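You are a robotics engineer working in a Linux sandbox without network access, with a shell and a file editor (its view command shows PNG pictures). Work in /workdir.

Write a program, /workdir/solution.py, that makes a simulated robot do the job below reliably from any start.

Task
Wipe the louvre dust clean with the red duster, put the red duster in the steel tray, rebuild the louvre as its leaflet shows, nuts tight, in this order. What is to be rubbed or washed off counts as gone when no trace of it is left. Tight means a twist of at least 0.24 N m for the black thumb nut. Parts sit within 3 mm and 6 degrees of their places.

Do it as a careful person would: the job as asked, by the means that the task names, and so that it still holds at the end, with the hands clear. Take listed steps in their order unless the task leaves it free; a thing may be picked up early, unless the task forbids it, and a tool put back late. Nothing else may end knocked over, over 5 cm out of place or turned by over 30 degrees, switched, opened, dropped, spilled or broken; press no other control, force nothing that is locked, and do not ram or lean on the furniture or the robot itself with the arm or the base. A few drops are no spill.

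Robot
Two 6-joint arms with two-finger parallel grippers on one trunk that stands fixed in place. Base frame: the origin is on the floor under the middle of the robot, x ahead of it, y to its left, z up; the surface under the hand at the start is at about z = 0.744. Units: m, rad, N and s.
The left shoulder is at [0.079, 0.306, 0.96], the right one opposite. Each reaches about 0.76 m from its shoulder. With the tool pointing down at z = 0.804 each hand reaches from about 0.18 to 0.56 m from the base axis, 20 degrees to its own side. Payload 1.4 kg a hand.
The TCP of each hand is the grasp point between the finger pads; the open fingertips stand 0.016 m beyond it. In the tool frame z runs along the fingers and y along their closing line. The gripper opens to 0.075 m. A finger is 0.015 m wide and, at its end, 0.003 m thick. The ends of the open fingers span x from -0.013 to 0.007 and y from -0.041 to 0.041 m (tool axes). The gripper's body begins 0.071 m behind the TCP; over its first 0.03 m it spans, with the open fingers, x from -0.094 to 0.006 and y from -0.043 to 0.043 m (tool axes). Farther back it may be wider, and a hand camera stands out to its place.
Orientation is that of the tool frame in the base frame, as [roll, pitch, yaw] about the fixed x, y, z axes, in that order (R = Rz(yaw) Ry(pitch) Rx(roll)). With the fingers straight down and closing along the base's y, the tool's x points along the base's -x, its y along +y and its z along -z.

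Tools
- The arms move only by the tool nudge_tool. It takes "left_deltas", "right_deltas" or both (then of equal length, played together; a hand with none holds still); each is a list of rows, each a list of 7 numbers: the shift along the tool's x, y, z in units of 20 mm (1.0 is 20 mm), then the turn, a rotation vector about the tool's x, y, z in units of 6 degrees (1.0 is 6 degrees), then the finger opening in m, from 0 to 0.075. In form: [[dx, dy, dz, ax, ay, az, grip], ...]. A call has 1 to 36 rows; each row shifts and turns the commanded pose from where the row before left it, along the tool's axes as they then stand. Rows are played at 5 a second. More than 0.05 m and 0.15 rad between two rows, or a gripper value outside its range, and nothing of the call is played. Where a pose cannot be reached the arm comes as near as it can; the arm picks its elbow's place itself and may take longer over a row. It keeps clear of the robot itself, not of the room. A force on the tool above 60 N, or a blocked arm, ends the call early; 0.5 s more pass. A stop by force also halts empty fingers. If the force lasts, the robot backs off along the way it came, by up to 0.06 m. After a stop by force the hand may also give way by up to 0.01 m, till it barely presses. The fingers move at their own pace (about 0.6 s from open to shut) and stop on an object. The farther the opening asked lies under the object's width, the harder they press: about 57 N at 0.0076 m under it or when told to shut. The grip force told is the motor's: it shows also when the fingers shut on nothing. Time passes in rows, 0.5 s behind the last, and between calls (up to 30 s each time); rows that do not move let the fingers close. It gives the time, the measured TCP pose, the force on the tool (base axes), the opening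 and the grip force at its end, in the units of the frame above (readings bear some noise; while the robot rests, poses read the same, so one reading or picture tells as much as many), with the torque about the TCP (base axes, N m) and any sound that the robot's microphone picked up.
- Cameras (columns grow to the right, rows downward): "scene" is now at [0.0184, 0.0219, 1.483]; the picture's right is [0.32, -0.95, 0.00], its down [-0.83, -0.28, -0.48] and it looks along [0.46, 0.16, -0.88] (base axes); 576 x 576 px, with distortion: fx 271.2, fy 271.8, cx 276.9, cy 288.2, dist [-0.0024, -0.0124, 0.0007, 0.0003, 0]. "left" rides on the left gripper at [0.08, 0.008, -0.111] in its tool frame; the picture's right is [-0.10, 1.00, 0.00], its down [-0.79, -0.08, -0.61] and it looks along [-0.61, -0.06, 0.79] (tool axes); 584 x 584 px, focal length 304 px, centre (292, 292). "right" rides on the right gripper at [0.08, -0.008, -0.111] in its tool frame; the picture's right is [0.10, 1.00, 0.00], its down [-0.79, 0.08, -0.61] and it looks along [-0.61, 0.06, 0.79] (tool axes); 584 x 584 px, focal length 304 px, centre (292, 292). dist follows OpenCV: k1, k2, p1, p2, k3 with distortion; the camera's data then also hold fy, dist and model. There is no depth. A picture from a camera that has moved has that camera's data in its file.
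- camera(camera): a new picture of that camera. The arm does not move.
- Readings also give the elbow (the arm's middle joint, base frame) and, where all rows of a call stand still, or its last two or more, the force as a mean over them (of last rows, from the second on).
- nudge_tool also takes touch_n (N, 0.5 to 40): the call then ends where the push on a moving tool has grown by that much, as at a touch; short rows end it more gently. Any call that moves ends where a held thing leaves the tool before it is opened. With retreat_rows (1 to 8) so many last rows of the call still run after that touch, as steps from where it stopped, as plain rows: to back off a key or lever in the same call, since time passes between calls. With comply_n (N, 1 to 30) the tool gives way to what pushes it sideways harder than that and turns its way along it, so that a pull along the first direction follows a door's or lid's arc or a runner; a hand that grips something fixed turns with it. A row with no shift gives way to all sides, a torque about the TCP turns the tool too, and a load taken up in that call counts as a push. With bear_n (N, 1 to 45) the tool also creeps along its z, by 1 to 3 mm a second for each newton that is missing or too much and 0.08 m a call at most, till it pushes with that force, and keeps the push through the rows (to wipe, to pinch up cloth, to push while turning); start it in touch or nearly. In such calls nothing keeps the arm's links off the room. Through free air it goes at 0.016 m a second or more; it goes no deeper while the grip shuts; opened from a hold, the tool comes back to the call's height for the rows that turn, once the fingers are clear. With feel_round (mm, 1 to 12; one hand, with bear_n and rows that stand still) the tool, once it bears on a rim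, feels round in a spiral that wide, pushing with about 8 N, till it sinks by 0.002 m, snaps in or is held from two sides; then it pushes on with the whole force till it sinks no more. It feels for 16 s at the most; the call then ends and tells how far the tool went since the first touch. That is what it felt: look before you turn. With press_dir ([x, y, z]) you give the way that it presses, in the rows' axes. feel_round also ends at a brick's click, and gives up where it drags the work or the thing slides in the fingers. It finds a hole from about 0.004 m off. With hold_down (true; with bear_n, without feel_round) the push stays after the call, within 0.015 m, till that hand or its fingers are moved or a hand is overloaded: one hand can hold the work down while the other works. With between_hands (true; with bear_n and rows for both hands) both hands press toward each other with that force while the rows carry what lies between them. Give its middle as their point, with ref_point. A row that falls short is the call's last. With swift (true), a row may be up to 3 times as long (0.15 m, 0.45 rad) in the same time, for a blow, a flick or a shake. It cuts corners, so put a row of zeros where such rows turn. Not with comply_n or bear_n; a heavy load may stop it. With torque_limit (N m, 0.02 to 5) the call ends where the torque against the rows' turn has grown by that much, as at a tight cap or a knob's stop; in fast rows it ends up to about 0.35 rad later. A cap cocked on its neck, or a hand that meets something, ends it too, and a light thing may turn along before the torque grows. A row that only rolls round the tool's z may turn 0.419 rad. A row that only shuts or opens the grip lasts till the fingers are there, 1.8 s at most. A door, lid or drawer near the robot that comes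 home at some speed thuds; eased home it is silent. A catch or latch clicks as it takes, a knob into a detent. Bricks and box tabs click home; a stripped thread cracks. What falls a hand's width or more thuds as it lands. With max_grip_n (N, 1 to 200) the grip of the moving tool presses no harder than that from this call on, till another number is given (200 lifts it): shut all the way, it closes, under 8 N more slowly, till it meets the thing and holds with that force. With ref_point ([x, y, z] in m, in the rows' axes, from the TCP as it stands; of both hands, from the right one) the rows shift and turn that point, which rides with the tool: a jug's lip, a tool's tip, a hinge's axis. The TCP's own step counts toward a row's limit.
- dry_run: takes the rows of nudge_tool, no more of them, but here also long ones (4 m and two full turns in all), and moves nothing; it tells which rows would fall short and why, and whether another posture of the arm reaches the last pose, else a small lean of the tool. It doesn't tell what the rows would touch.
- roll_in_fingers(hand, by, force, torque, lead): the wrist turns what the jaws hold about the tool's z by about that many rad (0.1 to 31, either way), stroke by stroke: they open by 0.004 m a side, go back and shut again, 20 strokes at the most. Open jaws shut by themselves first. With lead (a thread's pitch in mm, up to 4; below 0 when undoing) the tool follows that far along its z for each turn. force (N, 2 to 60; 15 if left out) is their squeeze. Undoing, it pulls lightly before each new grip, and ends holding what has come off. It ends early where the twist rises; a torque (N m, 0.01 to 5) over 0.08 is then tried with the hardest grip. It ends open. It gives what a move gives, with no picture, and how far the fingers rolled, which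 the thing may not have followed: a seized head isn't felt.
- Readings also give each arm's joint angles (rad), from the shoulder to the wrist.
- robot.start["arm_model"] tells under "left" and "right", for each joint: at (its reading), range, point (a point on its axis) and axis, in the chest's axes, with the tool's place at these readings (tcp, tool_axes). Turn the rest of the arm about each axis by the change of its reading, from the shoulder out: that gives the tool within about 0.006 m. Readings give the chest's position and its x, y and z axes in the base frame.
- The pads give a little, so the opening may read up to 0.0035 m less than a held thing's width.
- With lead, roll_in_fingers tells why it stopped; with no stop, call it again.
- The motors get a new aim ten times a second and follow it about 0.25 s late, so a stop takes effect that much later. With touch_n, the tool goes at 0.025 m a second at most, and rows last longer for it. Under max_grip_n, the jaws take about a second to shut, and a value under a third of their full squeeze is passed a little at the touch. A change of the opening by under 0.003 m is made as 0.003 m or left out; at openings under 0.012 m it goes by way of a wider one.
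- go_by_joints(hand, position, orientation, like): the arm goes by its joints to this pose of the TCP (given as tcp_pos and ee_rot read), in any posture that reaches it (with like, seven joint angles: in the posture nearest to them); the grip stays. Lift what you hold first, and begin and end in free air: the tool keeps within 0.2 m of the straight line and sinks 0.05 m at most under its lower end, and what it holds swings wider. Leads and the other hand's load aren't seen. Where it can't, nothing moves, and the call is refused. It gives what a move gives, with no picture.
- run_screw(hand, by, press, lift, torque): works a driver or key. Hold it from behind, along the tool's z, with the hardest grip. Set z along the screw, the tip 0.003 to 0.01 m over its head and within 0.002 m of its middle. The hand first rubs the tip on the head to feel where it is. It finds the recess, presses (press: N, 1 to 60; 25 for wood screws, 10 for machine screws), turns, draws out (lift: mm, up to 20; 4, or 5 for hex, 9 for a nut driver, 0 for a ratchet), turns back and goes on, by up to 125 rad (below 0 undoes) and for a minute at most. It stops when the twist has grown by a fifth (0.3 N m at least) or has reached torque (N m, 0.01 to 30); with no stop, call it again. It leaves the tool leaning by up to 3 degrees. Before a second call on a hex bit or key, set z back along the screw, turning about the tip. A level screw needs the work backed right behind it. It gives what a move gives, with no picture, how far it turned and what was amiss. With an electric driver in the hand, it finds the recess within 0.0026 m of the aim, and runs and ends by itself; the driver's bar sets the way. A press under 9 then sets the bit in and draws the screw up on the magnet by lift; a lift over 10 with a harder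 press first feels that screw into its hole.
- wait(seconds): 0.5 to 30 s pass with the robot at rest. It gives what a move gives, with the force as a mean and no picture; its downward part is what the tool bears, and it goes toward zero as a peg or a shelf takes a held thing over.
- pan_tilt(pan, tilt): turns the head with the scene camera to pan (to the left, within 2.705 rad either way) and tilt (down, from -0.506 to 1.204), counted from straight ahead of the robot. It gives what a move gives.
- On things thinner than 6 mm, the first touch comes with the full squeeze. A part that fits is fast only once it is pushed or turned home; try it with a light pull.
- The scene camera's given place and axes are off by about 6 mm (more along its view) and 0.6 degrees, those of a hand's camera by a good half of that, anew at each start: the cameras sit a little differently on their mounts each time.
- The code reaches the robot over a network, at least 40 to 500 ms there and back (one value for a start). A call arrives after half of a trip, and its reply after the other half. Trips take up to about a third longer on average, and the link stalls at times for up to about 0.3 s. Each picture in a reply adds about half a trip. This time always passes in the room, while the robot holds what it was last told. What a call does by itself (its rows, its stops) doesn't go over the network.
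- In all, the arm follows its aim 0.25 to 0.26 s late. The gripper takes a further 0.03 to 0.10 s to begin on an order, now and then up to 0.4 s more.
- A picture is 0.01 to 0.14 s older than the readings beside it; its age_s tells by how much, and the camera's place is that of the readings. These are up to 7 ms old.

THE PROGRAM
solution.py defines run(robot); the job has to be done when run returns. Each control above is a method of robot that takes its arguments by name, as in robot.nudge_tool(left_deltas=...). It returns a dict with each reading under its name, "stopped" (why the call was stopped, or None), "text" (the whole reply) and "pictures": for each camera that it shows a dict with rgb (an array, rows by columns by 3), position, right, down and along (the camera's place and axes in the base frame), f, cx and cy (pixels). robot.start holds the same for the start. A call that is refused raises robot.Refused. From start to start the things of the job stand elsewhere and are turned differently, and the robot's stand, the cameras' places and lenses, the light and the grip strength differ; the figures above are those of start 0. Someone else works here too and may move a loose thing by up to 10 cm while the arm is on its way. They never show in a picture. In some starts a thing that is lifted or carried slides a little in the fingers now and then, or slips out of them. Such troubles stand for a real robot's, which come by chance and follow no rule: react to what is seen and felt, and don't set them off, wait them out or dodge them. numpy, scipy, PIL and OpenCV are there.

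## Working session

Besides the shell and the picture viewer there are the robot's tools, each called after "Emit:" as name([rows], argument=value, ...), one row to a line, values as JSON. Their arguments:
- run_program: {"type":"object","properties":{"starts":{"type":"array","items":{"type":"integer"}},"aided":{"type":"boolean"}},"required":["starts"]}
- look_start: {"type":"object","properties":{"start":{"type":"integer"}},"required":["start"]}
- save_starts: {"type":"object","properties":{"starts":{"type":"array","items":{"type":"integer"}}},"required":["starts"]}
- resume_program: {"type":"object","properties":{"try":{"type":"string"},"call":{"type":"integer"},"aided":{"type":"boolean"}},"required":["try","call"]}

Start 0 reads:
t: 0.0
left_tcp_pos: [0.3266, 0.3912, 0.9815]
left_ee_rot: [3.133, 0.002, 3.131]
left_wrist_force: [-0.4, 0.5, 0.0]
left_moment: [0.0, -0.01, 0.02]
left_gripper_width: 0.0749
left_gripper_force: 0.1
left_joint angles: [-0.281, 0.192, 0.0, 1.607, 1.337, 1.578, -0.291]
left_elbow: [0.128, 0.3188, 1.2188]
right_tcp_pos: [0.2707, 0.0172, 0.9817]
right_ee_rot: [3.138, -0.005, -3.138]
right_wrist_force: [0.3, -0.7, -0.1]
right_moment: [0.02, 0.01, 0.03]
right_gripper_width: 0.0749
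right_gripper_force: 0.1
right_joint angles: [0.892, 0.55, 0.0, 1.115, 1.478, 1.564, 0.888]
right_elbow: [0.1589, -0.177, 1.1849]
chest position: [0.0001, 0.0, 0.9601]
chest axes: [[1.0, 0.0, 0.0], [0.0, 1.0, 0.0], [0.0, 0.0, 1.0]]
head pan, tilt: [0.328, 1.068]
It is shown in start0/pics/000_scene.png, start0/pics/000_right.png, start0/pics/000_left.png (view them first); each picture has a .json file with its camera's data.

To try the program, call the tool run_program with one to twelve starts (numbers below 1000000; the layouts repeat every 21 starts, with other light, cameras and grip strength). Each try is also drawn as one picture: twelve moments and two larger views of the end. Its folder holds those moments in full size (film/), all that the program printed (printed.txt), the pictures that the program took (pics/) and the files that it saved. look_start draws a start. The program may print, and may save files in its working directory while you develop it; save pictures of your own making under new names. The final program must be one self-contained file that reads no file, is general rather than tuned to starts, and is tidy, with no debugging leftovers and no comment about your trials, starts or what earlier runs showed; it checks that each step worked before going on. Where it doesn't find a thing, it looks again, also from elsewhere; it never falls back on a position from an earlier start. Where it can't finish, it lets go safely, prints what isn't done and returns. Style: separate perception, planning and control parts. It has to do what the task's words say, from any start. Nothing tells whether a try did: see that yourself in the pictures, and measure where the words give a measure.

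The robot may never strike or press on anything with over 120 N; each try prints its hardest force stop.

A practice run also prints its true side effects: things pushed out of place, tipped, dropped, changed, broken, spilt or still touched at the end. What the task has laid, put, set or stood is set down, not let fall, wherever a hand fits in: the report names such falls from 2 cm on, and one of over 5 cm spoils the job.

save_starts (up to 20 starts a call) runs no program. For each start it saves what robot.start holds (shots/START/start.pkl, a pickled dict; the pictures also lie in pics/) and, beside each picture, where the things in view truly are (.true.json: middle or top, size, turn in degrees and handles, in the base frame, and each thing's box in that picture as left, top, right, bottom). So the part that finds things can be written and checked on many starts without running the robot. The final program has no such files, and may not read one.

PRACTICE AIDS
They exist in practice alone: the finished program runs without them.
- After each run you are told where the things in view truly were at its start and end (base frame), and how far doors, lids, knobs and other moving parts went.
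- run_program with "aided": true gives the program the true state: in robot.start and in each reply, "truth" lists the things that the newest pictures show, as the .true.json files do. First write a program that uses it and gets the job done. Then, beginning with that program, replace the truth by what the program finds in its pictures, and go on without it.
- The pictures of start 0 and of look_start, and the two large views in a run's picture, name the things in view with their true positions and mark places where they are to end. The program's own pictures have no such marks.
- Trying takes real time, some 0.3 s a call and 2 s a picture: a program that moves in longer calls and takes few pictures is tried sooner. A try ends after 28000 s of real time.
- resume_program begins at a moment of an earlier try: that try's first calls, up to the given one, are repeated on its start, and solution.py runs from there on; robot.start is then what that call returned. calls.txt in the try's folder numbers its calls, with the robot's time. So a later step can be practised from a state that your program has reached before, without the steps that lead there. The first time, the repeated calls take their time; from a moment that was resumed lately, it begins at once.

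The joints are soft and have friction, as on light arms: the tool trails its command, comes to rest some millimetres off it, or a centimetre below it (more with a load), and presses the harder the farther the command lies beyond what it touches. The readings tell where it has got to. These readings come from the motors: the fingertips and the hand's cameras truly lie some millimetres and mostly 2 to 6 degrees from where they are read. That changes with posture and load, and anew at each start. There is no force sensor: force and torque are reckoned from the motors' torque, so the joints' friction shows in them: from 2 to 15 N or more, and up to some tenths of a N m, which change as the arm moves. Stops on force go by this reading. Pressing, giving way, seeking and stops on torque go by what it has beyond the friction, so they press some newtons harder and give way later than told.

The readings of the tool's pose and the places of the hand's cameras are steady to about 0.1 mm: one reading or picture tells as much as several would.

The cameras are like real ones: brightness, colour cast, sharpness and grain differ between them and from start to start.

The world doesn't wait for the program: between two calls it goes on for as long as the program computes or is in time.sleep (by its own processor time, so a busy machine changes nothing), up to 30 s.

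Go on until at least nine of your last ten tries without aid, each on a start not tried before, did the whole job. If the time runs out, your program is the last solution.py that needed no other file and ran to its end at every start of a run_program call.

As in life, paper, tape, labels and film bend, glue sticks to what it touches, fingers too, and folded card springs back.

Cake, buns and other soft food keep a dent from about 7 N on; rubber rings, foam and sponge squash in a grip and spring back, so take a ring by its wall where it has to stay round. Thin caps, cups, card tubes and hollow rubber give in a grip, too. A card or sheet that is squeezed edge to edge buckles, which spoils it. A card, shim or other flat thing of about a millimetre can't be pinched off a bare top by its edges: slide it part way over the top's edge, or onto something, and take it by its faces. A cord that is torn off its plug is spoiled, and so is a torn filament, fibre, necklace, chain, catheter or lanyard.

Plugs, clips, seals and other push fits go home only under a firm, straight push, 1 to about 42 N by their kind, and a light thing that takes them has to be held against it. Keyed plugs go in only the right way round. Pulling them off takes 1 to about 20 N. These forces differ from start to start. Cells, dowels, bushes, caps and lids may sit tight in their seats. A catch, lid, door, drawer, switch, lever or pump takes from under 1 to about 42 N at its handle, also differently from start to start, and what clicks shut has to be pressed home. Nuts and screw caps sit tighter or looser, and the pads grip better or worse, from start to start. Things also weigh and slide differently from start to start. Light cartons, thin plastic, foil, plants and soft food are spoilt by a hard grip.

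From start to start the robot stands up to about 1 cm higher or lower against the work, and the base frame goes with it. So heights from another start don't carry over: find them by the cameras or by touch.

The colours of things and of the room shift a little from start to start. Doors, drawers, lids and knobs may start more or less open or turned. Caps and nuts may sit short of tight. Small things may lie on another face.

```bash
cd /workdir; ls -laR . | head -50; cat start0/pics/*.json; nproc; free -g; python3 -c "import numpy, scipy, cv2, PIL; print(numpy.__version__, scipy.__version__, cv2.__version__, PIL.__version__)"
```

```text
.:
total 16
drwxr-xr-x  4 agent agent 4096 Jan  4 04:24 .
drwxr-xr-x 22 root  root  4096 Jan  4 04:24 ..
drwxr-xr-x  2 agent agent 4096 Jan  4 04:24 pics
drwxr-xr-x  3 agent agent 4096 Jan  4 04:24 start0

./pics:
total 8
drwxr-xr-x 2 agent agent 4096 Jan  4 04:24 .
drwxr-xr-x 4 agent agent 4096 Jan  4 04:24 ..

./start0:
total 12
drwxr-xr-x 3 agent agent 4096 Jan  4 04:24 .
drwxr-xr-x 4 agent agent 4096 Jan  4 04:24 ..
drwxr-xr-x 2 agent agent 4096 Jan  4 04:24 pics

./start0/pics:
total 1444
drwxr-xr-x 2 agent agent   4096 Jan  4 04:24 .
drwxr-xr-x 3 agent agent   4096 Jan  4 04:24 ..
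-rw-r--r-- 1 agent agent    195 Jan  1  1970 000_left.json
-rw-r--r-- 1 agent agent 455911 Jan  1  1970 000_left.png
-rw-r--r-- 1 agent agent    198 Jan  1  1970 000_right.json
-rw-r--r-- 1 agent agent 507876 Jan  1  1970 000_right.png
-rw-r--r-- 1 agent agent    275 Jan  1  1970 000_scene.json
-rw-r--r-- 1 agent agent 491318 Jan  1  1970 000_scene.png
{"position": [0.2466, 0.3995, 1.092], "right": [0.1093, 0.994, 0.0081], "down": [0.7848, -0.0913, 0.6131], "along": [0.6101, -0.0607, -0.79], "f": 303.8, "cx": 292.0, "cy": 292.0, "age_s": 0.037}{"position": [0.1915, 0.0075, 1.0927], "right": [-0.1007, 0.9949, 0.0033], "down": [0.7905, 0.0779, 0.6075], "along": [0.6041, 0.0638, -0.7944], "f": 303.8, "cx": 292.0, "cy": 292.0, "age_s": 0.042}{"position": [0.0184, 0.0219, 1.483], "right": [0.322, -0.9467, 0.0], "down": [-0.8296, -0.2821, -0.4818], "along": [0.4561, 0.1551, -0.8763], "f": 271.2, "cx": 276.9, "cy": 288.2, "fy": 271.8, "dist": [-0.0024, -0.0124, 0.0007, 0.0003, 0], "model": "radial", "age_s": 0.045}2
               total        used        free      shared  buff/cache   available
Mem:               3           0           3           0           0           3
Swap:              0           0           0
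2.3.5 1.16.1 4.12.0 12.3.0
```

View /workdir/start0/pics/000_scene.png

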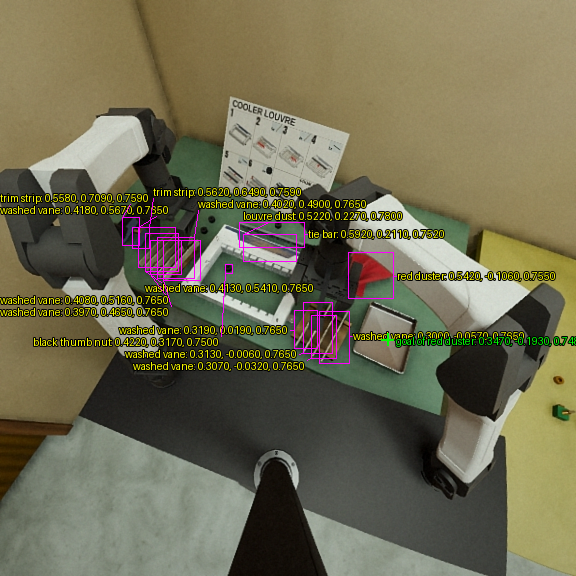

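View /workdir/start0/pics/000_right.png

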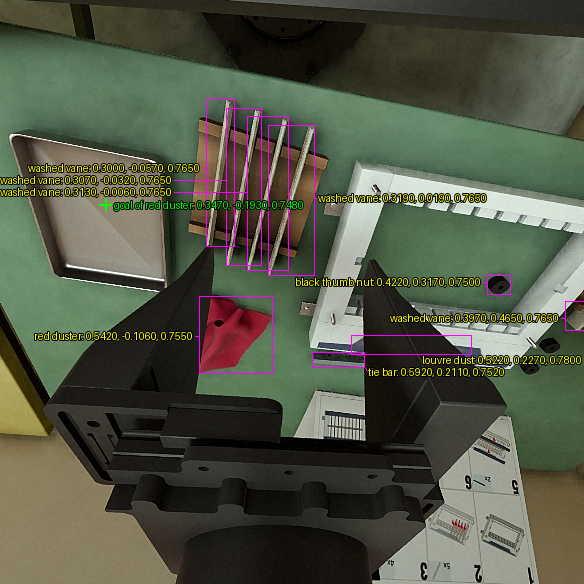

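View /workdir/start0/pics/000_left.png

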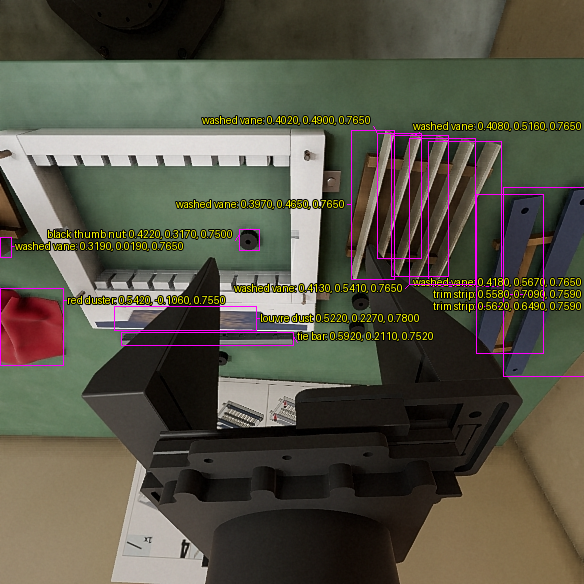

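Emit:
save_starts(starts=[0,1,2,3,4,5,6,7,8,9,10,11,12,13,14,15,16,17,18,19])

```text
shots/0: start.pkl, pics/000_scene.true.json, pics/000_right.true.json, pics/000_left.true.json
shots/1: start.pkl, pics/000_scene.true.json, pics/000_right.true.json, pics/000_left.true.json
shots/2: start.pkl, pics/000_scene.true.json, pics/000_right.true.json, pics/000_left.true.json
shots/3: start.pkl, pics/000_scene.true.json, pics/000_right.true.json, pics/000_left.true.json
shots/4: start.pkl, pics/000_scene.true.json, pics/000_right.true.json, pics/000_left.true.json
shots/5: start.pkl, pics/000_scene.true.json, pics/000_right.true.json, pics/000_left.true.json
shots/6: start.pkl, pics/000_scene.true.json, pics/000_right.true.json, pics/000_left.true.json
shots/7: start.pkl, pics/000_scene.true.json, pics/000_right.true.json, pics/000_left.true.json
shots/8: start.pkl, pics/000_scene.true.json, pics/000_right.true.json, pics/000_left.true.json
shots/9: start.pkl, pics/000_scene.true.json, pics/000_right.true.json, pics/000_left.true.json
shots/10: start.pkl, pics/000_scene.true.json, pics/000_right.true.json, pics/000_left.true.json
shots/11: start.pkl, pics/000_scene.true.json, pics/000_right.true.json, pics/000_left.true.json
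shots/12: start.pkl, pics/000_scene.true.json, pics/000_right.true.json, pics/000_left.true.json
shots/13: start.pkl, pics/000_scene.true.json, pics/000_right.true.json, pics/000_left.true.json
shots/14: start.pkl, pics/000_scene.true.json, pics/000_right.true.json, pics/000_left.true.json
shots/15: start.pkl, pics/000_scene.true.json, pics/000_right.true.json, pics/000_left.true.json
shots/16: start.pkl, pics/000_scene.true.json, pics/000_right.true.json, pics/000_left.true.json
shots/17: start.pkl, pics/000_scene.true.json, pics/000_right.true.json, pics/000_left.true.json
shots/18: start.pkl, pics/000_scene.true.json, pics/000_right.true.json, pics/000_left.true.json
shots/19: start.pkl, pics/000_scene.true.json, pics/000_right.true.json, pics/000_left.true.json
```

Emit:
look_start(start=1)

```text
t: 0.0
left_tcp_pos: [0.3344, 0.3914, 0.9695]
left_ee_rot: [3.134, 0.0, 3.131]
left_wrist_force: [-0.3, -0.4, -0.8]
left_moment: [0.01, 0.04, 0.01]
left_gripper_width: 0.075
left_gripper_force: 0.0
left_joint angles: [-0.276, 0.223, 0.0, 1.618, 1.299, 1.578, -0.284]
left_elbow: [0.1359, 0.3209, 1.217]
right_tcp_pos: [0.2698, 0.0312, 0.9704]
right_ee_rot: [3.133, -0.005, -3.138]
right_wrist_force: [0.4, 0.3, 0.2]
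right_moment: [0.04, -0.02, 0.01]
right_gripper_width: 0.075
right_gripper_force: 0.0
right_joint angles: [0.913, 0.586, 0.0, 1.105, 1.447, 1.56, 0.909]
right_elbow: [0.161, -0.169, 1.1799]
chest position: [0.0001, 0.0001, 0.96]
chest axes: [[1.0, -0.0001, 0.0], [0.0001, 1.0, 0.0], [0.0, 0.0, 1.0]]
head pan, tilt: [0.428, 0.983]
pictures: runs/002_start1/pics/000_scene.png, runs/002_start1/pics/000_right.png, runs/002_start1/pics/000_left.png
```

```bash
cd /workdir; ls -R shots/0 runs; for c in scene right left; do python3 -c "
import json
d=json.load(open('shots/0/pics/000_$c.true.json'))
print(type(d))
for x in (d if isinstance(d,list) else d.items()): print(x)
"; done; python3 -c "
import pickle
d=pickle.load(open('shots/0/start.pkl','rb'))
for k,v in d.items():
    if k=='pictures':
        for c,p in v.items(): print(c,{a:(b.shape if a=='rgb' else b) for a,b in p.items()})
    else: print(k,repr(v))
"
```

```text
runs:
002_start1

runs/002_start1:
pics

runs/002_start1/pics:
000_left.json
000_left.png
000_right.json
000_right.png
000_scene.json
000_scene.png

shots/0:
pics
start.pkl

shots/0/pics:
000_left.json
000_left.png
000_left.true.json
000_right.json
000_right.png
000_right.true.json
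000_scene.json
000_scene.png
000_scene.true.json
<class 'dict'>
('time_s', 0.0)
('things', [{'name': 'red duster', 'centre': [0.542, -0.106, 0.755], 'corners': [[0.579, -0.214, 0.745], [0.612, -0.061, 0.749], [0.494, 0.003, 0.748], [0.455, -0.113, 0.745]], 'top_z': 0.779, 'own_corners': [[0.494, 0.003, 0.748], [0.482, -0.106, 0.744], [0.627, -0.159, 0.745], [0.552, -0.115, 0.749]], 'lies_open': 0.45, 'box': [348, 252, 393, 298]}, {'name': 'louvre dust', 'centre': [0.522, 0.227, 0.78], 'size': [0.22, 0.04, 0.001], 'yaw': -97.0, 'tilt': 0, 'foot_top_z': [0.78, 0.781], 'box': [243, 234, 296, 261]}, {'name': 'steel tray', 'top': [0.347, -0.193, 0.748], 'size': [0.128, 0.158], 'yaw': -98.0}, {'name': 'washed vane', 'centre': [0.418, 0.567, 0.765], 'size': [0.004, 0.168, 0.026], 'yaw': -102.0, 'tilt': 0, 'foot_top_z': [0.752, 0.777], 'box': [138, 227, 175, 267]}, {'name': 'washed vane', 'centre': [0.413, 0.541, 0.765], 'size': [0.004, 0.168, 0.026], 'yaw': -102.0, 'tilt': 0, 'foot_top_z': [0.752, 0.777], 'box': [145, 233, 178, 271]}, {'name': 'washed vane', 'centre': [0.408, 0.516, 0.765], 'size': [0.004, 0.168, 0.026], 'yaw': -102.0, 'tilt': 0, 'foot_top_z': [0.752, 0.777], 'box': [150, 240, 181, 274]}, {'name': 'washed vane', 'centre': [0.402, 0.49, 0.765], 'size': [0.004, 0.168, 0.026], 'yaw': -102.0, 'tilt': 0, 'foot_top_z': [0.752, 0.777], 'box': [157, 237, 194, 278]}, {'name': 'washed vane', 'centre': [0.397, 0.465, 0.765], 'size': [0.004, 0.168, 0.026], 'yaw': -102.0, 'tilt': 0, 'foot_top_z': [0.752, 0.777], 'box': [163, 240, 200, 280]}, {'name': 'washed vane', 'centre': [0.319, 0.019, 0.765], 'size': [0.004, 0.168, 0.026], 'yaw': -104.0, 'tilt': 0, 'foot_top_z': [0.752, 0.777], 'box': [294, 310, 317, 348]}, {'name': 'washed vane', 'centre': [0.313, -0.006, 0.765], 'size':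 [0.004, 0.168, 0.026], 'yaw': -104.0, 'tilt': 0, 'foot_top_z': [0.752, 0.777], 'box': [303, 302, 332, 353]}, {'name': 'washed vane', 'centre': [0.307, -0.032, 0.765], 'size': [0.004, 0.168, 0.026], 'yaw': -104.0, 'tilt': 0, 'foot_top_z': [0.752, 0.777], 'box': [311, 315, 336, 358]}, {'name': 'washed vane', 'centre': [0.3, -0.057, 0.765], 'size': [0.004, 0.168, 0.026], 'yaw': -104.0, 'tilt': 0, 'foot_top_z': [0.752, 0.777], 'box': [319, 311, 349, 363]}, {'name': 'tie bar', 'centre': [0.592, 0.211, 0.752], 'size': [0.28, 0.01, 0.016], 'yaw': -95.0, 'tilt': 0, 'foot_top_z': [0.744, 0.76], 'box': [239, 222, 304, 247]}, {'name': 'trim strip', 'centre': [0.558, 0.709, 0.759], 'size': [0.326, 0.029, 0.006], 'yaw': 4.0, 'tilt': 0, 'foot_top_z': [0.756, 0.762], 'box': [122, 217, 139, 245]}, {'name': 'trim strip', 'centre': [0.562, 0.649, 0.759], 'size': [0.326, 0.029, 0.006], 'yaw': 4.0, 'tilt': 0, 'foot_top_z': [0.756, 0.762], 'box': [132, 227, 149, 248]}, {'name': 'black thumb nut', 'centre': [0.422, 0.317, 0.75], 'size': [0.024, 0.024, 0.013], 'yaw': 9.0, 'tilt': 0, 'foot_top_z': [0.744, 0.757], 'box': [225, 264, 232, 273]}])
<class 'dict'>
('time_s', 0.0)
('things', [{'name': 'red duster', 'centre': [0.542, -0.106, 0.755], 'corners': [[0.579, -0.214, 0.745], [0.612, -0.061, 0.749], [0.494, 0.003, 0.748], [0.455, -0.113, 0.745]], 'top_z': 0.779, 'own_corners': [[0.494, 0.003, 0.748], [0.482, -0.106, 0.744], [0.627, -0.159, 0.745], [0.552, -0.115, 0.749]], 'lies_open': 0.45, 'box': [199, 296, 272, 373]}, {'name': 'louvre dust', 'centre': [0.522, 0.227, 0.78], 'size': [0.22, 0.04, 0.001], 'yaw': -97.0, 'tilt': 0, 'foot_top_z': [0.78, 0.781], 'box': [351, 335, 471, 354]}, {'name': 'steel tray', 'top': [0.347, -0.193, 0.748], 'size': [0.128, 0.158], 'yaw': -98.0}, {'name': 'washed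 vane', 'centre': [0.418, 0.567, 0.765], 'size': [0.004, 0.168, 0.026], 'yaw': -102.0, 'tilt': 0, 'foot_top_z': [0.752, 0.777]}, {'name': 'washed vane', 'centre': [0.413, 0.541, 0.765], 'size': [0.004, 0.168, 0.026], 'yaw': -102.0, 'tilt': 0, 'foot_top_z': [0.752, 0.777]}, {'name': 'washed vane', 'centre': [0.408, 0.516, 0.765], 'size': [0.004, 0.168, 0.026], 'yaw': -102.0, 'tilt': 0, 'foot_top_z': [0.752, 0.777]}, {'name': 'washed vane', 'centre': [0.402, 0.49, 0.765], 'size': [0.004, 0.168, 0.026], 'yaw': -102.0, 'tilt': 0, 'foot_top_z': [0.752, 0.777]}, {'name': 'washed vane', 'centre': [0.397, 0.465, 0.765], 'size': [0.004, 0.168, 0.026], 'yaw': -102.0, 'tilt': 0, 'foot_top_z': [0.752, 0.777], 'box': [565, 301, 584, 330]}, {'name': 'washed vane', 'centre': [0.319, 0.019, 0.765], 'size': [0.004, 0.168, 0.026], 'yaw': -104.0, 'tilt': 0, 'foot_top_z': [0.752, 0.777], 'box': [268, 125, 314, 275]}, {'name': 'washed vane', 'centre': [0.313, -0.006, 0.765], 'size': [0.004, 0.168, 0.026], 'yaw': -104.0, 'tilt': 0, 'foot_top_z': [0.752, 0.777], 'box': [247, 116, 288, 270]}, {'name': 'washed vane', 'centre': [0.307, -0.032, 0.765], 'size': [0.004, 0.168, 0.026], 'yaw': -104.0, 'tilt': 0, 'foot_top_z': [0.752, 0.777], 'box': [226, 108, 261, 265]}, {'name': 'washed vane', 'centre': [0.3, -0.057, 0.765], 'size': [0.004, 0.168, 0.026], 'yaw': -104.0, 'tilt': 0, 'foot_top_z': [0.752, 0.777], 'box': [206, 99, 234, 246]}, {'name': 'tie bar', 'centre': [0.592, 0.211, 0.752], 'size': [0.28, 0.01, 0.016], 'yaw': -95.0, 'tilt': 0, 'foot_top_z': [0.744, 0.76], 'box': [312, 352, 364, 367]}, {'name': 'trim strip', 'centre': [0.558, 0.709, 0.759], 'size': [0.326, 0.029, 0.006], 'yaw': 4.0, 'tilt': 0, 'foot_top_z': [0.756, 0.762]}, {'name': 'trim strip', 'centre': [0.562, 0.649, 0.759], 'size':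 [0.326, 0.029, 0.006], 'yaw': 4.0, 'tilt': 0, 'foot_top_z': [0.756, 0.762]}, {'name': 'black thumb nut', 'centre': [0.422, 0.317, 0.75], 'size': [0.024, 0.024, 0.013], 'yaw': 9.0, 'tilt': 0, 'foot_top_z': [0.744, 0.757], 'box': [487, 275, 510, 294]}])
<class 'dict'>
('time_s', 0.0)
('things', [{'name': 'red duster', 'centre': [0.542, -0.106, 0.755], 'corners': [[0.579, -0.214, 0.745], [0.612, -0.061, 0.749], [0.494, 0.003, 0.748], [0.455, -0.113, 0.745]], 'top_z': 0.779, 'own_corners': [[0.494, 0.003, 0.748], [0.482, -0.106, 0.744], [0.627, -0.159, 0.745], [0.552, -0.115, 0.749]], 'lies_open': 0.45, 'box': [0, 288, 63, 365]}, {'name': 'louvre dust', 'centre': [0.522, 0.227, 0.78], 'size': [0.22, 0.04, 0.001], 'yaw': -97.0, 'tilt': 0, 'foot_top_z': [0.78, 0.781], 'box': [114, 306, 256, 330]}, {'name': 'steel tray', 'top': [0.347, -0.193, 0.748], 'size': [0.128, 0.158], 'yaw': -98.0}, {'name': 'washed vane', 'centre': [0.418, 0.567, 0.765], 'size': [0.004, 0.168, 0.026], 'yaw': -102.0, 'tilt': 0, 'foot_top_z': [0.752, 0.777], 'box': [428, 141, 501, 286]}, {'name': 'washed vane', 'centre': [0.413, 0.541, 0.765], 'size': [0.004, 0.168, 0.026], 'yaw': -102.0, 'tilt': 0, 'foot_top_z': [0.752, 0.777], 'box': [409, 138, 475, 284]}, {'name': 'washed vane', 'centre': [0.408, 0.516, 0.765], 'size': [0.004, 0.168, 0.026], 'yaw': -102.0, 'tilt': 0, 'foot_top_z': [0.752, 0.777], 'box': [391, 135, 448, 276]}, {'name': 'washed vane', 'centre': [0.402, 0.49, 0.765], 'size': [0.004, 0.168, 0.026], 'yaw': -102.0, 'tilt': 0, 'foot_top_z': [0.752, 0.777], 'box': [377, 133, 421, 258]}, {'name': 'washed vane', 'centre': [0.397, 0.465, 0.765], 'size': [0.004, 0.168, 0.026], 'yaw': -102.0, 'tilt': 0, 'foot_top_z': [0.752, 0.777], 'box': [351, 130, 394, 279]}, {'name': 'washed vane', 'centre': [0.319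, 0.019, 0.765], 'size': [0.004, 0.168, 0.026], 'yaw': -104.0, 'tilt': 0, 'foot_top_z': [0.752, 0.777], 'box': [0, 237, 11, 257]}, {'name': 'washed vane', 'centre': [0.313, -0.006, 0.765], 'size': [0.004, 0.168, 0.026], 'yaw': -104.0, 'tilt': 0, 'foot_top_z': [0.752, 0.777]}, {'name': 'washed vane', 'centre': [0.307, -0.032, 0.765], 'size': [0.004, 0.168, 0.026], 'yaw': -104.0, 'tilt': 0, 'foot_top_z': [0.752, 0.777]}, {'name': 'washed vane', 'centre': [0.3, -0.057, 0.765], 'size': [0.004, 0.168, 0.026], 'yaw': -104.0, 'tilt': 0, 'foot_top_z': [0.752, 0.777]}, {'name': 'tie bar', 'centre': [0.592, 0.211, 0.752], 'size': [0.28, 0.01, 0.016], 'yaw': -95.0, 'tilt': 0, 'foot_top_z': [0.744, 0.76], 'box': [121, 332, 293, 345]}, {'name': 'trim strip', 'centre': [0.558, 0.709, 0.759], 'size': [0.326, 0.029, 0.006], 'yaw': 4.0, 'tilt': 0, 'foot_top_z': [0.756, 0.762], 'box': [503, 187, 584, 376]}, {'name': 'trim strip', 'centre': [0.562, 0.649, 0.759], 'size': [0.326, 0.029, 0.006], 'yaw': 4.0, 'tilt': 0, 'foot_top_z': [0.756, 0.762], 'box': [476, 194, 543, 353]}, {'name': 'black thumb nut', 'centre': [0.422, 0.317, 0.75], 'size': [0.024, 0.024, 0.013], 'yaw': 9.0, 'tilt': 0, 'foot_top_z': [0.744, 0.757], 'box': [239, 229, 259, 250]}])
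stopped None
text 't: 0.0\nleft_tcp_pos: [0.3266, 0.3912, 0.9815]\nleft_ee_rot: [3.133, 0.002, 3.131]\nleft_wrist_force: [-0.4, 0.5, 0.0]\nleft_moment: [0.0, -0.01, 0.02]\nleft_gripper_width: 0.0749\nleft_gripper_force: 0.1\nleft_joint angles: [-0.281, 0.192, 0.0, 1.607, 1.337, 1.578, -0.291]\nleft_elbow: [0.128, 0.3188, 1.2188]\nright_tcp_pos: [0.2707, 0.0172, 0.9817]\nright_ee_rot: [3.138, -0.005, -3.138]\nright_wrist_force: [0.3, -0.7, -0.1]\nright_moment: [0.02, 0.01, 0.03]\nright_gripper_width: 0.0749\nright_gripper_force: 0.1\nright_joint angles: [0.892, 0.55, 0.0, 1.115, 1.478, 1.564, 0.888]\nright_elbow: [0.1589, -0.177, 1.1849]\nchest position: [0.0001, 0.0, 0.9601]\nchest axes: [[1.0, 0.0, 0.0], [0.0, 1.0, 0.0], [0.0, 0.0, 1.0]]\nhead pan, tilt: [0.328, 1.068]'
t 0.0
left_tcp_pos [0.3266, 0.3912, 0.9815]
left_ee_rot [3.133, 0.002, 3.131]
left_wrist_force [-0.4, 0.5, 0.0]
left_moment [0.0, -0.01, 0.02]
left_gripper_width 0.0749
left_gripper_force 0.1
left_joint angles [-0.281, 0.192, 0.0, 1.607, 1.337, 1.578, -0.291]
left_elbow [0.128, 0.3188, 1.2188]
right_tcp_pos [0.2707, 0.0172, 0.9817]
right_ee_rot [3.138, -0.005, -3.138]
right_wrist_force [0.3, -0.7, -0.1]
right_moment [0.02, 0.01, 0.03]
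right_gripper_width 0.0749
right_gripper_force 0.1
right_joint angles [0.892, 0.55, 0.0, 1.115, 1.478, 1.564, 0.888]
right_elbow [0.1589, -0.177, 1.1849]
chest position [0.0001, 0.0, 0.9601]
chest axes [[1.0, 0.0, 0.0], [0.0, 1.0, 0.0], [0.0, 0.0, 1.0]]
head pan, tilt [0.328, 1.068]
scene {'position': array([0.0184, 0.0219, 1.483 ]), 'right': array([ 0.322 , -0.9467,  0.    ]), 'down': array([-0.8296, -0.2821, -0.4818]), 'along': array([ 0.4561,  0.1551, -0.8763]), 'f': 271.2, 'cx': 276.9, 'cy': 288.2, 'fy': 271.8, 'dist': array([-0.0024, -0.0124,  0.0007,  0.0003,  0.    ]), 'model': 'radial', 'age_s': 0.045, 'rgb': (576, 576, 3)}
right {'position': array([0.1915, 0.0075, 1.0927]), 'right': array([-0.1007,  0.9949,  0.0033]), 'down': array([0.7905, 0.0779, 0.6075]), 'along': array([ 0.6041,  0.0638, -0.7944]), 'f': 303.8, 'cx': 292.0, 'cy': 292.0, 'age_s': 0.042, 'rgb': (584, 584, 3)}
left {'position': array([0.2466, 0.3995, 1.092 ]), 'right': array([0.1093, 0.994 , 0.0081]), 'down': array([ 0.7848, -0.0913,  0.6131]), 'along': array([ 0.6101, -0.0607, -0.79  ]), 'f': 303.8, 'cx': 292.0, 'cy': 292.0, 'age_s': 0.037, 'rgb': (584, 584, 3)}
arm_model {'left': {'at': [-0.28013, 0.19199, 0.0, 1.60745, 1.33762, 1.5783, -0.2913], 'range': [[-2.58309, 3.01942], [-1.53589, 2.05949], [0.0, 0.0], [0.03491, 3.05433], [-1.53589, 1.53589], [0.03491, 3.10669], [-2.05949, 2.05949]], 'point': [[0.06, 0.3, -0.0409], [0.0792, 0.3055, 0.0], [0.0792, 0.3055, 0.0], [0.1276, 0.3194, 0.2592], [0.37, 0.3892, 0.2621], [0.4083, 0.4002, 0.1882], [0.3704, 0.3896, 0.1528]], 'axis': [[0.0, 0.0, -1.0], [-0.2765, 0.961, 0.0], [0.0, 0.0, 0.0], [-0.2765, 0.961, 0.0], [-0.2765, 0.961, 0.0], [0.961, 0.2765, 0.0045], [-0.0022, -0.0084, 1.0]], 'slides': [False, False, False, False, False, False, False], 'tcp':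 [0.3267, 0.3912, 0.0217], 'tool_axes': [[-0.9999, 0.0111, -0.0021], [0.0111, 0.9999, 0.0084], [0.0022, 0.0084, -1.0]]}, 'right': {'at': [0.89186, 0.54943, 0.0, 1.11596, 1.4776, 1.56434, 0.8875], 'range': [[-2.58309, 3.01942], [-1.53589, 2.05949], [0.0, 0.0], [0.03491, 3.05433], [-1.53589, 1.53589], [0.03491, 3.10669], [-2.05949, 2.05949]], 'point': [[0.06, -0.3, -0.0409], [0.0725, -0.2844, 0.0], [0.0725, -0.2844, 0.0], [0.1591, -0.1771, 0.2251], [0.3158, 0.0171, 0.2617], [0.3406, 0.0478, 0.1877], [0.3156, 0.0171, 0.1524]], 'axis': [[0.0, 0.0, 1.0], [-0.7783, 0.6279, 0.0], [0.0, 0.0, 0.0], [-0.7783, 0.6279, 0.0], [-0.7783, 0.6279, 0.0], [-0.6279, -0.7783, 0.0013], [-0.0059, 0.0031, -1.0]], 'slides': [False, False, False, False, False, False, False], 'tcp': [0.2708, 0.0173, 0.0217], 'tool_axes': [[-1.0, -0.0043, 0.0059], [-0.0043, 1.0, 0.0031], [-0.0059, 0.0031, -1.0]]}}
```

View /workdir/runs/002_start1/pics/000_scene.png

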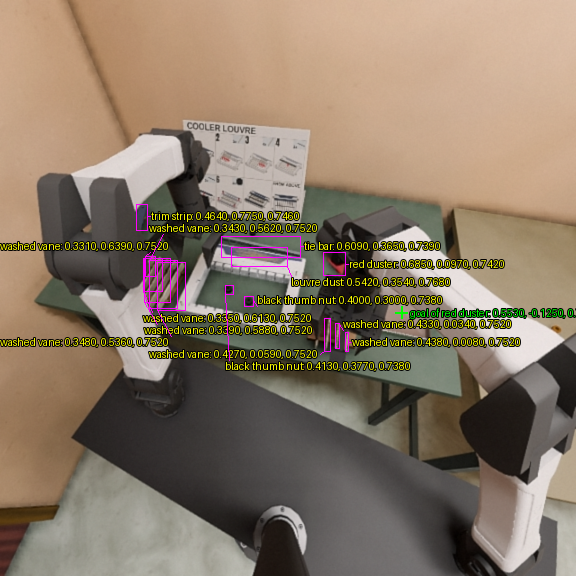

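```bash
cd /workdir; mkdir -p v; cat > tl.py <<'E'
import json,sys
for s in range(20):
    th={}
    for c in ('scene','right','left'):
        for x in json.load(open(f'shots/{s}/pics/000_{c}.true.json'))['things']:
            p=x.get('centre') or x.get('top')
            th[(x['name'],tuple(p))]=x
    print('---',s)
    for (n,p),x in sorted(th.items()):
        if n=='washed vane': continue
        print('  ',n,p,x.get('size'),x.get('yaw'),x.get('tilt'),x.get('lies_open',''),x.get('top_z',''))
    print('   vanes',[(p[0],p[1],x['yaw']) for (n,p),x in sorted(th.items(),key=lambda k:k[0][1][1]) if n=='washed vane'])
E
python3 tl.py
python3 -c "
from PIL import Image
for c in ('scene','left','right'):
    im=Image.open(f'shots/0/pics/000_{c}.png')
    if c=='scene': im=im.crop((100,70,440,410))
    im.resize((1168,1168),Image.LANCZOS).save(f'v/{c}.png')
"
```

```text
--- 0
   black thumb nut (0.422, 0.317, 0.75) [0.024, 0.024, 0.013] 9.0 0  
   louvre dust (0.522, 0.227, 0.78) [0.22, 0.04, 0.001] -97.0 0  
   red duster (0.542, -0.106, 0.755) None None None 0.45 0.779
   steel tray (0.347, -0.193, 0.748) [0.128, 0.158] -98.0 None  
   tie bar (0.592, 0.211, 0.752) [0.28, 0.01, 0.016] -95.0 0  
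   trim strip (0.558, 0.709, 0.759) [0.326, 0.029, 0.006] 4.0 0  
   trim strip (0.562, 0.649, 0.759) [0.326, 0.029, 0.006] 4.0 0  
   vanes [(0.3, -0.057, -104.0), (0.307, -0.032, -104.0), (0.313, -0.006, -104.0), (0.319, 0.019, -104.0), (0.397, 0.465, -102.0), (0.402, 0.49, -102.0), (0.408, 0.516, -102.0), (0.413, 0.541, -102.0), (0.418, 0.567, -102.0)]
--- 1
   black thumb nut (0.4, 0.3, 0.738) [0.024, 0.024, 0.013] -63.0 0  
   black thumb nut (0.413, 0.377, 0.738) [0.024, 0.024, 0.013] 164.0 0  
   louvre dust (0.542, 0.354, 0.768) [0.22, 0.04, 0.001] -79.0 0  
   red duster (0.685, 0.097, 0.742) None None None 0.32 0.771
   steel tray (0.553, -0.125, 0.735) [0.128, 0.158] -79.0 None  
   tie bar (0.609, 0.365, 0.739) [0.28, 0.01, 0.016] -82.0 0  
   trim strip (0.464, 0.775, 0.746) [0.326, 0.029, 0.006] 28.0 0  
   vanes [(0.438, 0.008, -78.0), (0.433, 0.034, -78.0), (0.427, 0.059, -78.0), (0.422, 0.084, -78.0), (0.348, 0.536, -81.0), (0.343, 0.562, -81.0), (0.339, 0.588, -81.0), (0.335, 0.613, -81.0), (0.331, 0.639, -81.0)]
--- 2
   black thumb nut (0.594, 0.676, 0.75) [0.024, 0.024, 0.013] 3.0 0  
   louvre dust (0.52, 0.177, 0.78) [0.22, 0.04, 0.001] -101.0 0  
   red duster (0.462, -0.153, 0.757) None None None 0.24 0.787
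   steel tray (0.315, -0.273, 0.747) [0.128, 0.158] -117.0 None  
   tie bar (0.605, 0.143, 0.751) [0.28, 0.01, 0.016] -75.0 0  
   trim strip (0.509, 0.566, 0.758) [0.326, 0.029, 0.006] -11.0 0  
   trim strip (0.52, 0.625, 0.758) [0.326, 0.029, 0.006] -11.0 0  
   vanes [(0.299, -0.102, -97.0), (0.302, -0.077, -97.0), (0.305, -0.051, -97.0), (0.309, -0.025, -97.0), (0.449, 0.413, -103.0), (0.455, 0.438, -103.0), (0.461, 0.463, -103.0), (0.467, 0.489, -103.0), (0.473, 0.514, -103.0)]
--- 3
   black thumb nut (0.639, 0.458, 0.741) [0.024, 0.024, 0.013] -106.0 0  
   louvre dust (0.538, 0.184, 0.771) [0.22, 0.04, 0.001] -100.0 0  
   red duster (0.584, -0.137, 0.752) None None None 0.32 0.803
   steel tray (0.366, -0.254, 0.738) [0.128, 0.158] -96.0 None  
   tie bar (0.591, 0.113, 0.742) [0.28, 0.01, 0.016] -108.0 0  
   trim strip (0.511, 0.575, 0.749) [0.326, 0.029, 0.006] -18.0 0  
   trim strip (0.529, 0.632, 0.749) [0.326, 0.029, 0.006] -18.0 0  
   vanes [(0.326, -0.085, -96.0), (0.329, -0.059, -96.0), (0.331, -0.033, -96.0), (0.334, -0.007, -96.0), (0.438, 0.416, -99.0), (0.442, 0.442, -99.0), (0.446, 0.467, -99.0), (0.45, 0.493, -99.0), (0.454, 0.519, -99.0)]
--- 4
   black thumb nut (0.379, 0.069, 0.748) [0.024, 0.024, 0.013] 94.0 0  
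   louvre dust (0.581, -0.15, 0.778) [0.22, 0.04, 0.001] -101.0 0  
   red duster (0.557, -0.413, 0.752) None None None 0.34 0.776
   steel tray (0.362, -0.579, 0.745) [0.128, 0.158] -88.0 None  
   tie bar (0.644, -0.225, 0.749) [0.28, 0.01, 0.016] -87.0 0  
   trim strip (0.598, 0.23, 0.756) [0.326, 0.029, 0.006] -11.0 0  
   trim strip (0.61, 0.288, 0.756) [0.326, 0.029, 0.006] -11.0 0  
   vanes [(0.339, -0.415, -107.0), (0.347, -0.39, -107.0), (0.354, -0.365, -107.0), (0.361, -0.34, -107.0), (0.469, 0.1, -101.0), (0.474, 0.125, -101.0), (0.479, 0.151, -101.0), (0.484, 0.176, -101.0), (0.489, 0.202, -101.0)]
--- 5
   black thumb nut (0.406, 0.701, 0.753) [0.024, 0.024, 0.013] -48.0 0  
   louvre dust (0.443, 0.412, 0.784) [0.22, 0.04, 0.001] -76.0 0  
   red duster (0.548, 0.13, 0.76) None None None 0.43 0.79
   steel tray (0.415, -0.033, 0.751) [0.128, 0.158] -86.0 None  
   tie bar (0.581, 0.385, 0.755) [0.28, 0.01, 0.016] -78.0 0  
   trim strip (0.246, 0.797, 0.762) [0.326, 0.029, 0.006] 0.0 0  
   trim strip (0.246, 0.857, 0.762) [0.326, 0.029, 0.006] 0.0 0  
   vanes [(0.392, 0.102, -68.0), (0.382, 0.126, -68.0), (0.372, 0.15, -68.0), (0.363, 0.174, -68.0), (0.259, 0.587, -77.0), (0.253, 0.613, -77.0), (0.248, 0.638, -77.0), (0.242, 0.663, -77.0), (0.236, 0.689, -77.0)]
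--- 6
   black thumb nut (0.388, -0.04, 0.743) [0.024, 0.024, 0.013] 30.0 0  
   louvre dust (0.54, -0.12, 0.773) [0.22, 0.04, 0.001] -97.0 0  
   red duster (0.532, -0.454, 0.756) None None None 0.28 0.792
   steel tray (0.346, -0.575, 0.74) [0.128, 0.158] -109.0 None  
   tie bar (0.598, -0.135, 0.744) [0.28, 0.01, 0.016] -103.0 0  
   trim strip (0.593, 0.283, 0.751) [0.326, 0.029, 0.006] -6.0 0  
   trim strip (0.6, 0.343, 0.751) [0.326, 0.029, 0.006] -6.0 0  
   vanes [(0.332, -0.412, -94.0), (0.334, -0.386, -94.0), (0.336, -0.36, -94.0), (0.337, -0.334, -94.0), (0.414, 0.123, -93.0), (0.415, 0.149, -93.0), (0.417, 0.175, -93.0), (0.418, 0.201, -93.0), (0.419, 0.227, -93.0)]
--- 7
   black thumb nut (0.405, 0.39, 0.744) [0.024, 0.024, 0.013] 20.0 0  
   louvre dust (0.465, 0.074, 0.774) [0.22, 0.04, 0.001] -77.0 0  
   red duster (0.56, -0.194, 0.756) None None None 0.3 0.804
   steel tray (0.492, -0.428, 0.741) [0.128, 0.158] -88.0 None  
   tie bar (0.577, 0.134, 0.745) [0.28, 0.01, 0.016] 96.0 0  
   trim strip (0.286, 0.515, 0.752) [0.326, 0.029, 0.006] 11.0 0  
   trim strip (0.298, 0.456, 0.752) [0.326, 0.029, 0.006] 11.0 0  
   vanes [(0.411, -0.248, -64.0), (0.399, -0.225, -64.0), (0.388, -0.202, -64.0), (0.377, -0.178, -64.0), (0.25, 0.237, -74.0), (0.242, 0.262, -74.0), (0.235, 0.287, -74.0), (0.228, 0.312, -74.0), (0.221, 0.337, -74.0)]
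--- 8
   black thumb nut (0.375, 0.163, 0.74) [0.024, 0.024, 0.013] -3.0 0  
   louvre dust (0.54, 0.153, 0.77) [0.22, 0.04, 0.001] -103.0 0  
   red duster (0.556, -0.166, 0.751) None None None 0.33 0.804
   steel tray (0.268, -0.258, 0.738) [0.128, 0.158] -85.0 None  
   tie bar (0.634, 0.099, 0.742) [0.28, 0.01, 0.016] 62.0 0  
   trim strip (0.577, 0.543, 0.749) [0.326, 0.029, 0.006] -9.0 0  
   trim strip (0.586, 0.602, 0.749) [0.326, 0.029, 0.006] -9.0 0  
   vanes [(0.315, -0.111, -99.0), (0.319, -0.085, -99.0), (0.323, -0.06, -99.0), (0.327, -0.034, -99.0), (0.445, 0.399, -105.0), (0.452, 0.424, -105.0), (0.459, 0.449, -105.0), (0.466, 0.474, -105.0), (0.473, 0.499, -105.0)]
--- 9
   black thumb nut (0.359, 0.221, 0.745) [0.024, 0.024, 0.013] 28.0 0  
   louvre dust (0.462, 0.335, 0.775) [0.22, 0.04, 0.001] -84.0 0  
   red duster (0.606, 0.012, 0.757) None None None 0.31 0.795
   steel tray (0.361, -0.128, 0.742) [0.128, 0.158] -76.0 None  
   tie bar (0.563, 0.328, 0.746) [0.28, 0.01, 0.016] -102.0 0  
   trim strip (0.358, 0.757, 0.753) [0.326, 0.029, 0.006] -3.0 0  
   trim strip (0.361, 0.817, 0.753) [0.326, 0.029, 0.006] -3.0 0  
   vanes [(0.323, 0.001, -86.0), (0.321, 0.027, -86.0), (0.319, 0.053, -86.0), (0.317, 0.079, -86.0), (0.249, 0.53, -94.0), (0.251, 0.556, -94.0), (0.253, 0.582, -94.0), (0.255, 0.608, -94.0), (0.257, 0.634, -94.0)]
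--- 10
   black thumb nut (0.443, 0.192, 0.749) [0.024, 0.024, 0.013] 83.0 0  
   louvre dust (0.554, 0.144, 0.779) [0.22, 0.04, 0.001] -104.0 0  
   red duster (0.515, -0.155, 0.756) None None None 0.43 0.785
   steel tray (0.344, -0.277, 0.747) [0.128, 0.158] -90.0 None  
   tie bar (0.657, 0.202, 0.751) [0.28, 0.01, 0.016] -103.0 0  
   trim strip (0.579, 0.574, 0.758) [0.326, 0.029, 0.006] -11.0 0  
   trim strip (0.59, 0.633, 0.758) [0.326, 0.029, 0.006] -11.0 0  
   vanes [(0.348, -0.134, -102.0), (0.353, -0.109, -102.0), (0.359, -0.083, -102.0), (0.364, -0.058, -102.0), (0.44, 0.39, -99.0), (0.444, 0.415, -99.0), (0.448, 0.441, -99.0), (0.452, 0.467, -99.0), (0.455, 0.492, -99.0)]
--- 11
   black thumb nut (0.379, 0.261, 0.752) [0.024, 0.024, 0.013] 121.0 0  
   louvre dust (0.521, 0.237, 0.782) [0.22, 0.04, 0.001] -95.0 0  
   red duster (0.577, -0.028, 0.764) None None None 0.27 0.808
   steel tray (0.318, -0.22, 0.749) [0.128, 0.158] -91.0 None  
   tie bar (0.656, 0.35, 0.753) [0.28, 0.01, 0.016] 81.0 0  
   trim strip (0.469, 0.622, 0.76) [0.326, 0.029, 0.006] -5.0 0  
   trim strip (0.474, 0.682, 0.76) [0.326, 0.029, 0.006] -5.0 0  
   vanes [(0.318, -0.059, -93.0), (0.32, -0.034, -93.0), (0.321, -0.008, -93.0), (0.322, 0.018, -93.0), (0.401, 0.473, -93.0), (0.402, 0.499, -93.0), (0.404, 0.525, -93.0), (0.405, 0.551, -93.0), (0.406, 0.577, -93.0)]
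--- 12
   black thumb nut (0.472, 0.02, 0.741) [0.024, 0.024, 0.013] 100.0 0  
   louvre dust (0.599, 0.078, 0.772) [0.22, 0.04, 0.001] -79.0 0  
   red duster (0.709, -0.143, 0.751) None None None 0.27 0.787
   steel tray (0.547, -0.408, 0.739) [0.128, 0.158] -88.0 None  
   tie bar (0.681, 0.174, 0.743) [0.28, 0.01, 0.016] 116.0 0  
   trim strip (0.434, 0.521, 0.75) [0.326, 0.029, 0.006] 9.0 0  
   trim strip (0.444, 0.462, 0.75) [0.326, 0.029, 0.006] 9.0 0  
   vanes [(0.496, -0.265, -73.0), (0.489, -0.24, -73.0), (0.482, -0.215, -73.0), (0.474, -0.19, -73.0), (0.418, 0.262, -91.0), (0.418, 0.288, -91.0), (0.419, 0.314, -91.0), (0.419, 0.34, -91.0), (0.419, 0.366, -91.0)]
--- 13
   black thumb nut (0.537, 0.423, 0.747) [0.024, 0.024, 0.013] -156.0 0  
   black thumb nut (0.554, 0.126, 0.747) [0.024, 0.024, 0.013] 164.0 0  
   louvre dust (0.479, -0.126, 0.777) [0.22, 0.04, 0.001] -99.0 0  
   red duster (0.49, -0.432, 0.762) None None None 0.22 0.816
   tie bar (0.561, -0.162, 0.749) [0.28, 0.01, 0.016] -99.0 0  
   trim strip (0.451, 0.27, 0.756) [0.326, 0.029, 0.006] -5.0 0  
   trim strip (0.456, 0.33, 0.756) [0.326, 0.029, 0.006] -5.0 0  
   vanes [(0.246, -0.401, -101.0), (0.251, -0.376, -101.0), (0.255, -0.35, -101.0), (0.26, -0.325, -101.0), (0.331, 0.125, -96.0), (0.334, 0.151, -96.0), (0.337, 0.176, -96.0), (0.34, 0.202, -96.0), (0.343, 0.228, -96.0)]
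--- 14
   black thumb nut (0.366, 0.421, 0.753) [0.024, 0.024, 0.013] -70.0 0  
   louvre dust (0.508, 0.348, 0.783) [0.22, 0.04, 0.001] -86.0 0  
   red duster (0.599, 0.096, 0.765) None None None 0.32 0.802
   steel tray (0.389, -0.114, 0.75) [0.128, 0.158] -72.0 None  
   tie bar (0.569, 0.301, 0.754) [0.28, 0.01, 0.016] -89.0 0  
   trim strip (0.395, 0.781, 0.761) [0.326, 0.029, 0.006] 4.0 0  
   trim strip (0.399, 0.721, 0.761) [0.326, 0.029, 0.006] 4.0 0  
   vanes [(0.356, 0.018, -87.0), (0.354, 0.044, -87.0), (0.353, 0.07, -87.0), (0.352, 0.096, -87.0), (0.315, 0.558, -83.0), (0.312, 0.584, -83.0), (0.309, 0.609, -83.0), (0.306, 0.635, -83.0), (0.303, 0.661, -83.0)]
--- 15
   black thumb nut (0.446, 0.553, 0.745) [0.024, 0.024, 0.013] 157.0 0  
   louvre dust (0.493, 0.041, 0.775) [0.22, 0.04, 0.001] -81.0 0  
   red duster (0.576, -0.249, 0.751) None None None 0.43 0.781
   steel tray (0.495, -0.445, 0.742) [0.128, 0.158] -98.0 None  
   tie bar (0.602, 0.007, 0.746) [0.28, 0.01, 0.016] -87.0 0  
   trim strip (0.339, 0.461, 0.753) [0.326, 0.029, 0.006] 9.0 0  
   trim strip (0.349, 0.402, 0.753) [0.326, 0.029, 0.006] 9.0 0  
   vanes [(0.376, -0.293, -87.0), (0.375, -0.267, -87.0), (0.373, -0.242, -87.0), (0.372, -0.216, -87.0), (0.302, 0.235, -83.0), (0.299, 0.261, -83.0), (0.295, 0.287, -83.0), (0.292, 0.313, -83.0), (0.289, 0.339, -83.0)]
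--- 16
   black thumb nut (0.632, 0.388, 0.74) [0.024, 0.024, 0.013] 86.0 0  
   louvre dust (0.51, 0.211, 0.77) [0.22, 0.04, 0.001] -93.0 0  
   red duster (0.573, -0.163, 0.747) None None None 0.33 0.77
   steel tray (0.421, -0.268, 0.737) [0.128, 0.158] -85.0 None  
   tie bar (0.629, 0.16, 0.741) [0.28, 0.01, 0.016] 86.0 0  
   trim strip (0.446, 0.694, 0.748) [0.326, 0.029, 0.006] 5.0 0  
   trim strip (0.451, 0.634, 0.748) [0.326, 0.029, 0.006] 5.0 0  
   vanes [(0.335, -0.086, -92.0), (0.336, -0.06, -92.0), (0.337, -0.034, -92.0), (0.339, -0.008, -92.0), (0.405, 0.441, -89.0), (0.404, 0.467, -89.0), (0.403, 0.493, -89.0), (0.403, 0.519, -89.0), (0.402, 0.545, -89.0)]
--- 17
   black thumb nut (0.417, 0.015, 0.751) [0.024, 0.024, 0.013] 46.0 0  
   louvre dust (0.563, -0.055, 0.781) [0.22, 0.04, 0.001] -91.0 0  
   red duster (0.592, -0.354, 0.757) None None None 0.43 0.787
   steel tray (0.464, -0.513, 0.748) [0.128, 0.158] -127.0 None  
   tie bar (0.615, -0.13, 0.752) [0.28, 0.01, 0.016] -91.0 0  
   trim strip (0.474, 0.345, 0.759) [0.326, 0.029, 0.006] -1.0 0  
   trim strip (0.474, 0.405, 0.759) [0.326, 0.029, 0.006] -1.0 0  
   vanes [(0.426, -0.355, -84.0), (0.423, -0.329, -84.0), (0.42, -0.303, -84.0), (0.418, -0.277, -84.0), (0.404, 0.167, -102.0), (0.41, 0.192, -102.0), (0.415, 0.218, -102.0), (0.42, 0.243, -102.0), (0.426, 0.269, -102.0)]
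--- 18
   black thumb nut (0.295, 0.048, 0.751) [0.024, 0.024, 0.013] 170.0 0  
   louvre dust (0.468, 0.055, 0.781) [0.22, 0.04, 0.001] -79.0 0  
   red duster (0.616, -0.228, 0.756) None None None 0.33 0.781
   steel tray (0.516, -0.437, 0.748) [0.128, 0.158] -85.0 None  
   tie bar (0.56, 0.04, 0.752) [0.28, 0.01, 0.016] 119.0 0  
   trim strip (0.323, 0.518, 0.759) [0.326, 0.029, 0.006] 23.0 0  
   trim strip (0.346, 0.462, 0.759) [0.326, 0.029, 0.006] 23.0 0  
   vanes [(0.375, -0.284, -79.0), (0.37, -0.259, -79.0), (0.365, -0.233, -79.0), (0.36, -0.208, -79.0), (0.336, 0.253, -74.0), (0.329, 0.278, -74.0), (0.322, 0.303, -74.0), (0.315, 0.328, -74.0), (0.307, 0.353, -74.0)]
--- 19
   black thumb nut (0.495, 0.559, 0.737) [0.024, 0.024, 0.013] -74.0 0  
   louvre dust (0.476, 0.282, 0.767) [0.22, 0.04, 0.001] -87.0 0  
   red duster (0.576, 0.027, 0.745) None None None 0.35 0.779
   steel tray (0.402, -0.204, 0.735) [0.128, 0.158] -95.0 None  
   tie bar (0.555, 0.228, 0.739) [0.28, 0.01, 0.016] -92.0 0  
   trim strip (0.433, 0.754, 0.746) [0.326, 0.029, 0.006] 15.0 0  
   trim strip (0.449, 0.696, 0.746) [0.326, 0.029, 0.006] 15.0 0  
   vanes [(0.303, -0.035, -94.0), (0.305, -0.01, -94.0), (0.307, 0.016, -94.0), (0.309, 0.042, -94.0), (0.307, 0.497, -87.0), (0.306, 0.523, -87.0), (0.305, 0.549, -87.0), (0.304, 0.575, -87.0), (0.302, 0.601, -87.0)]
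```

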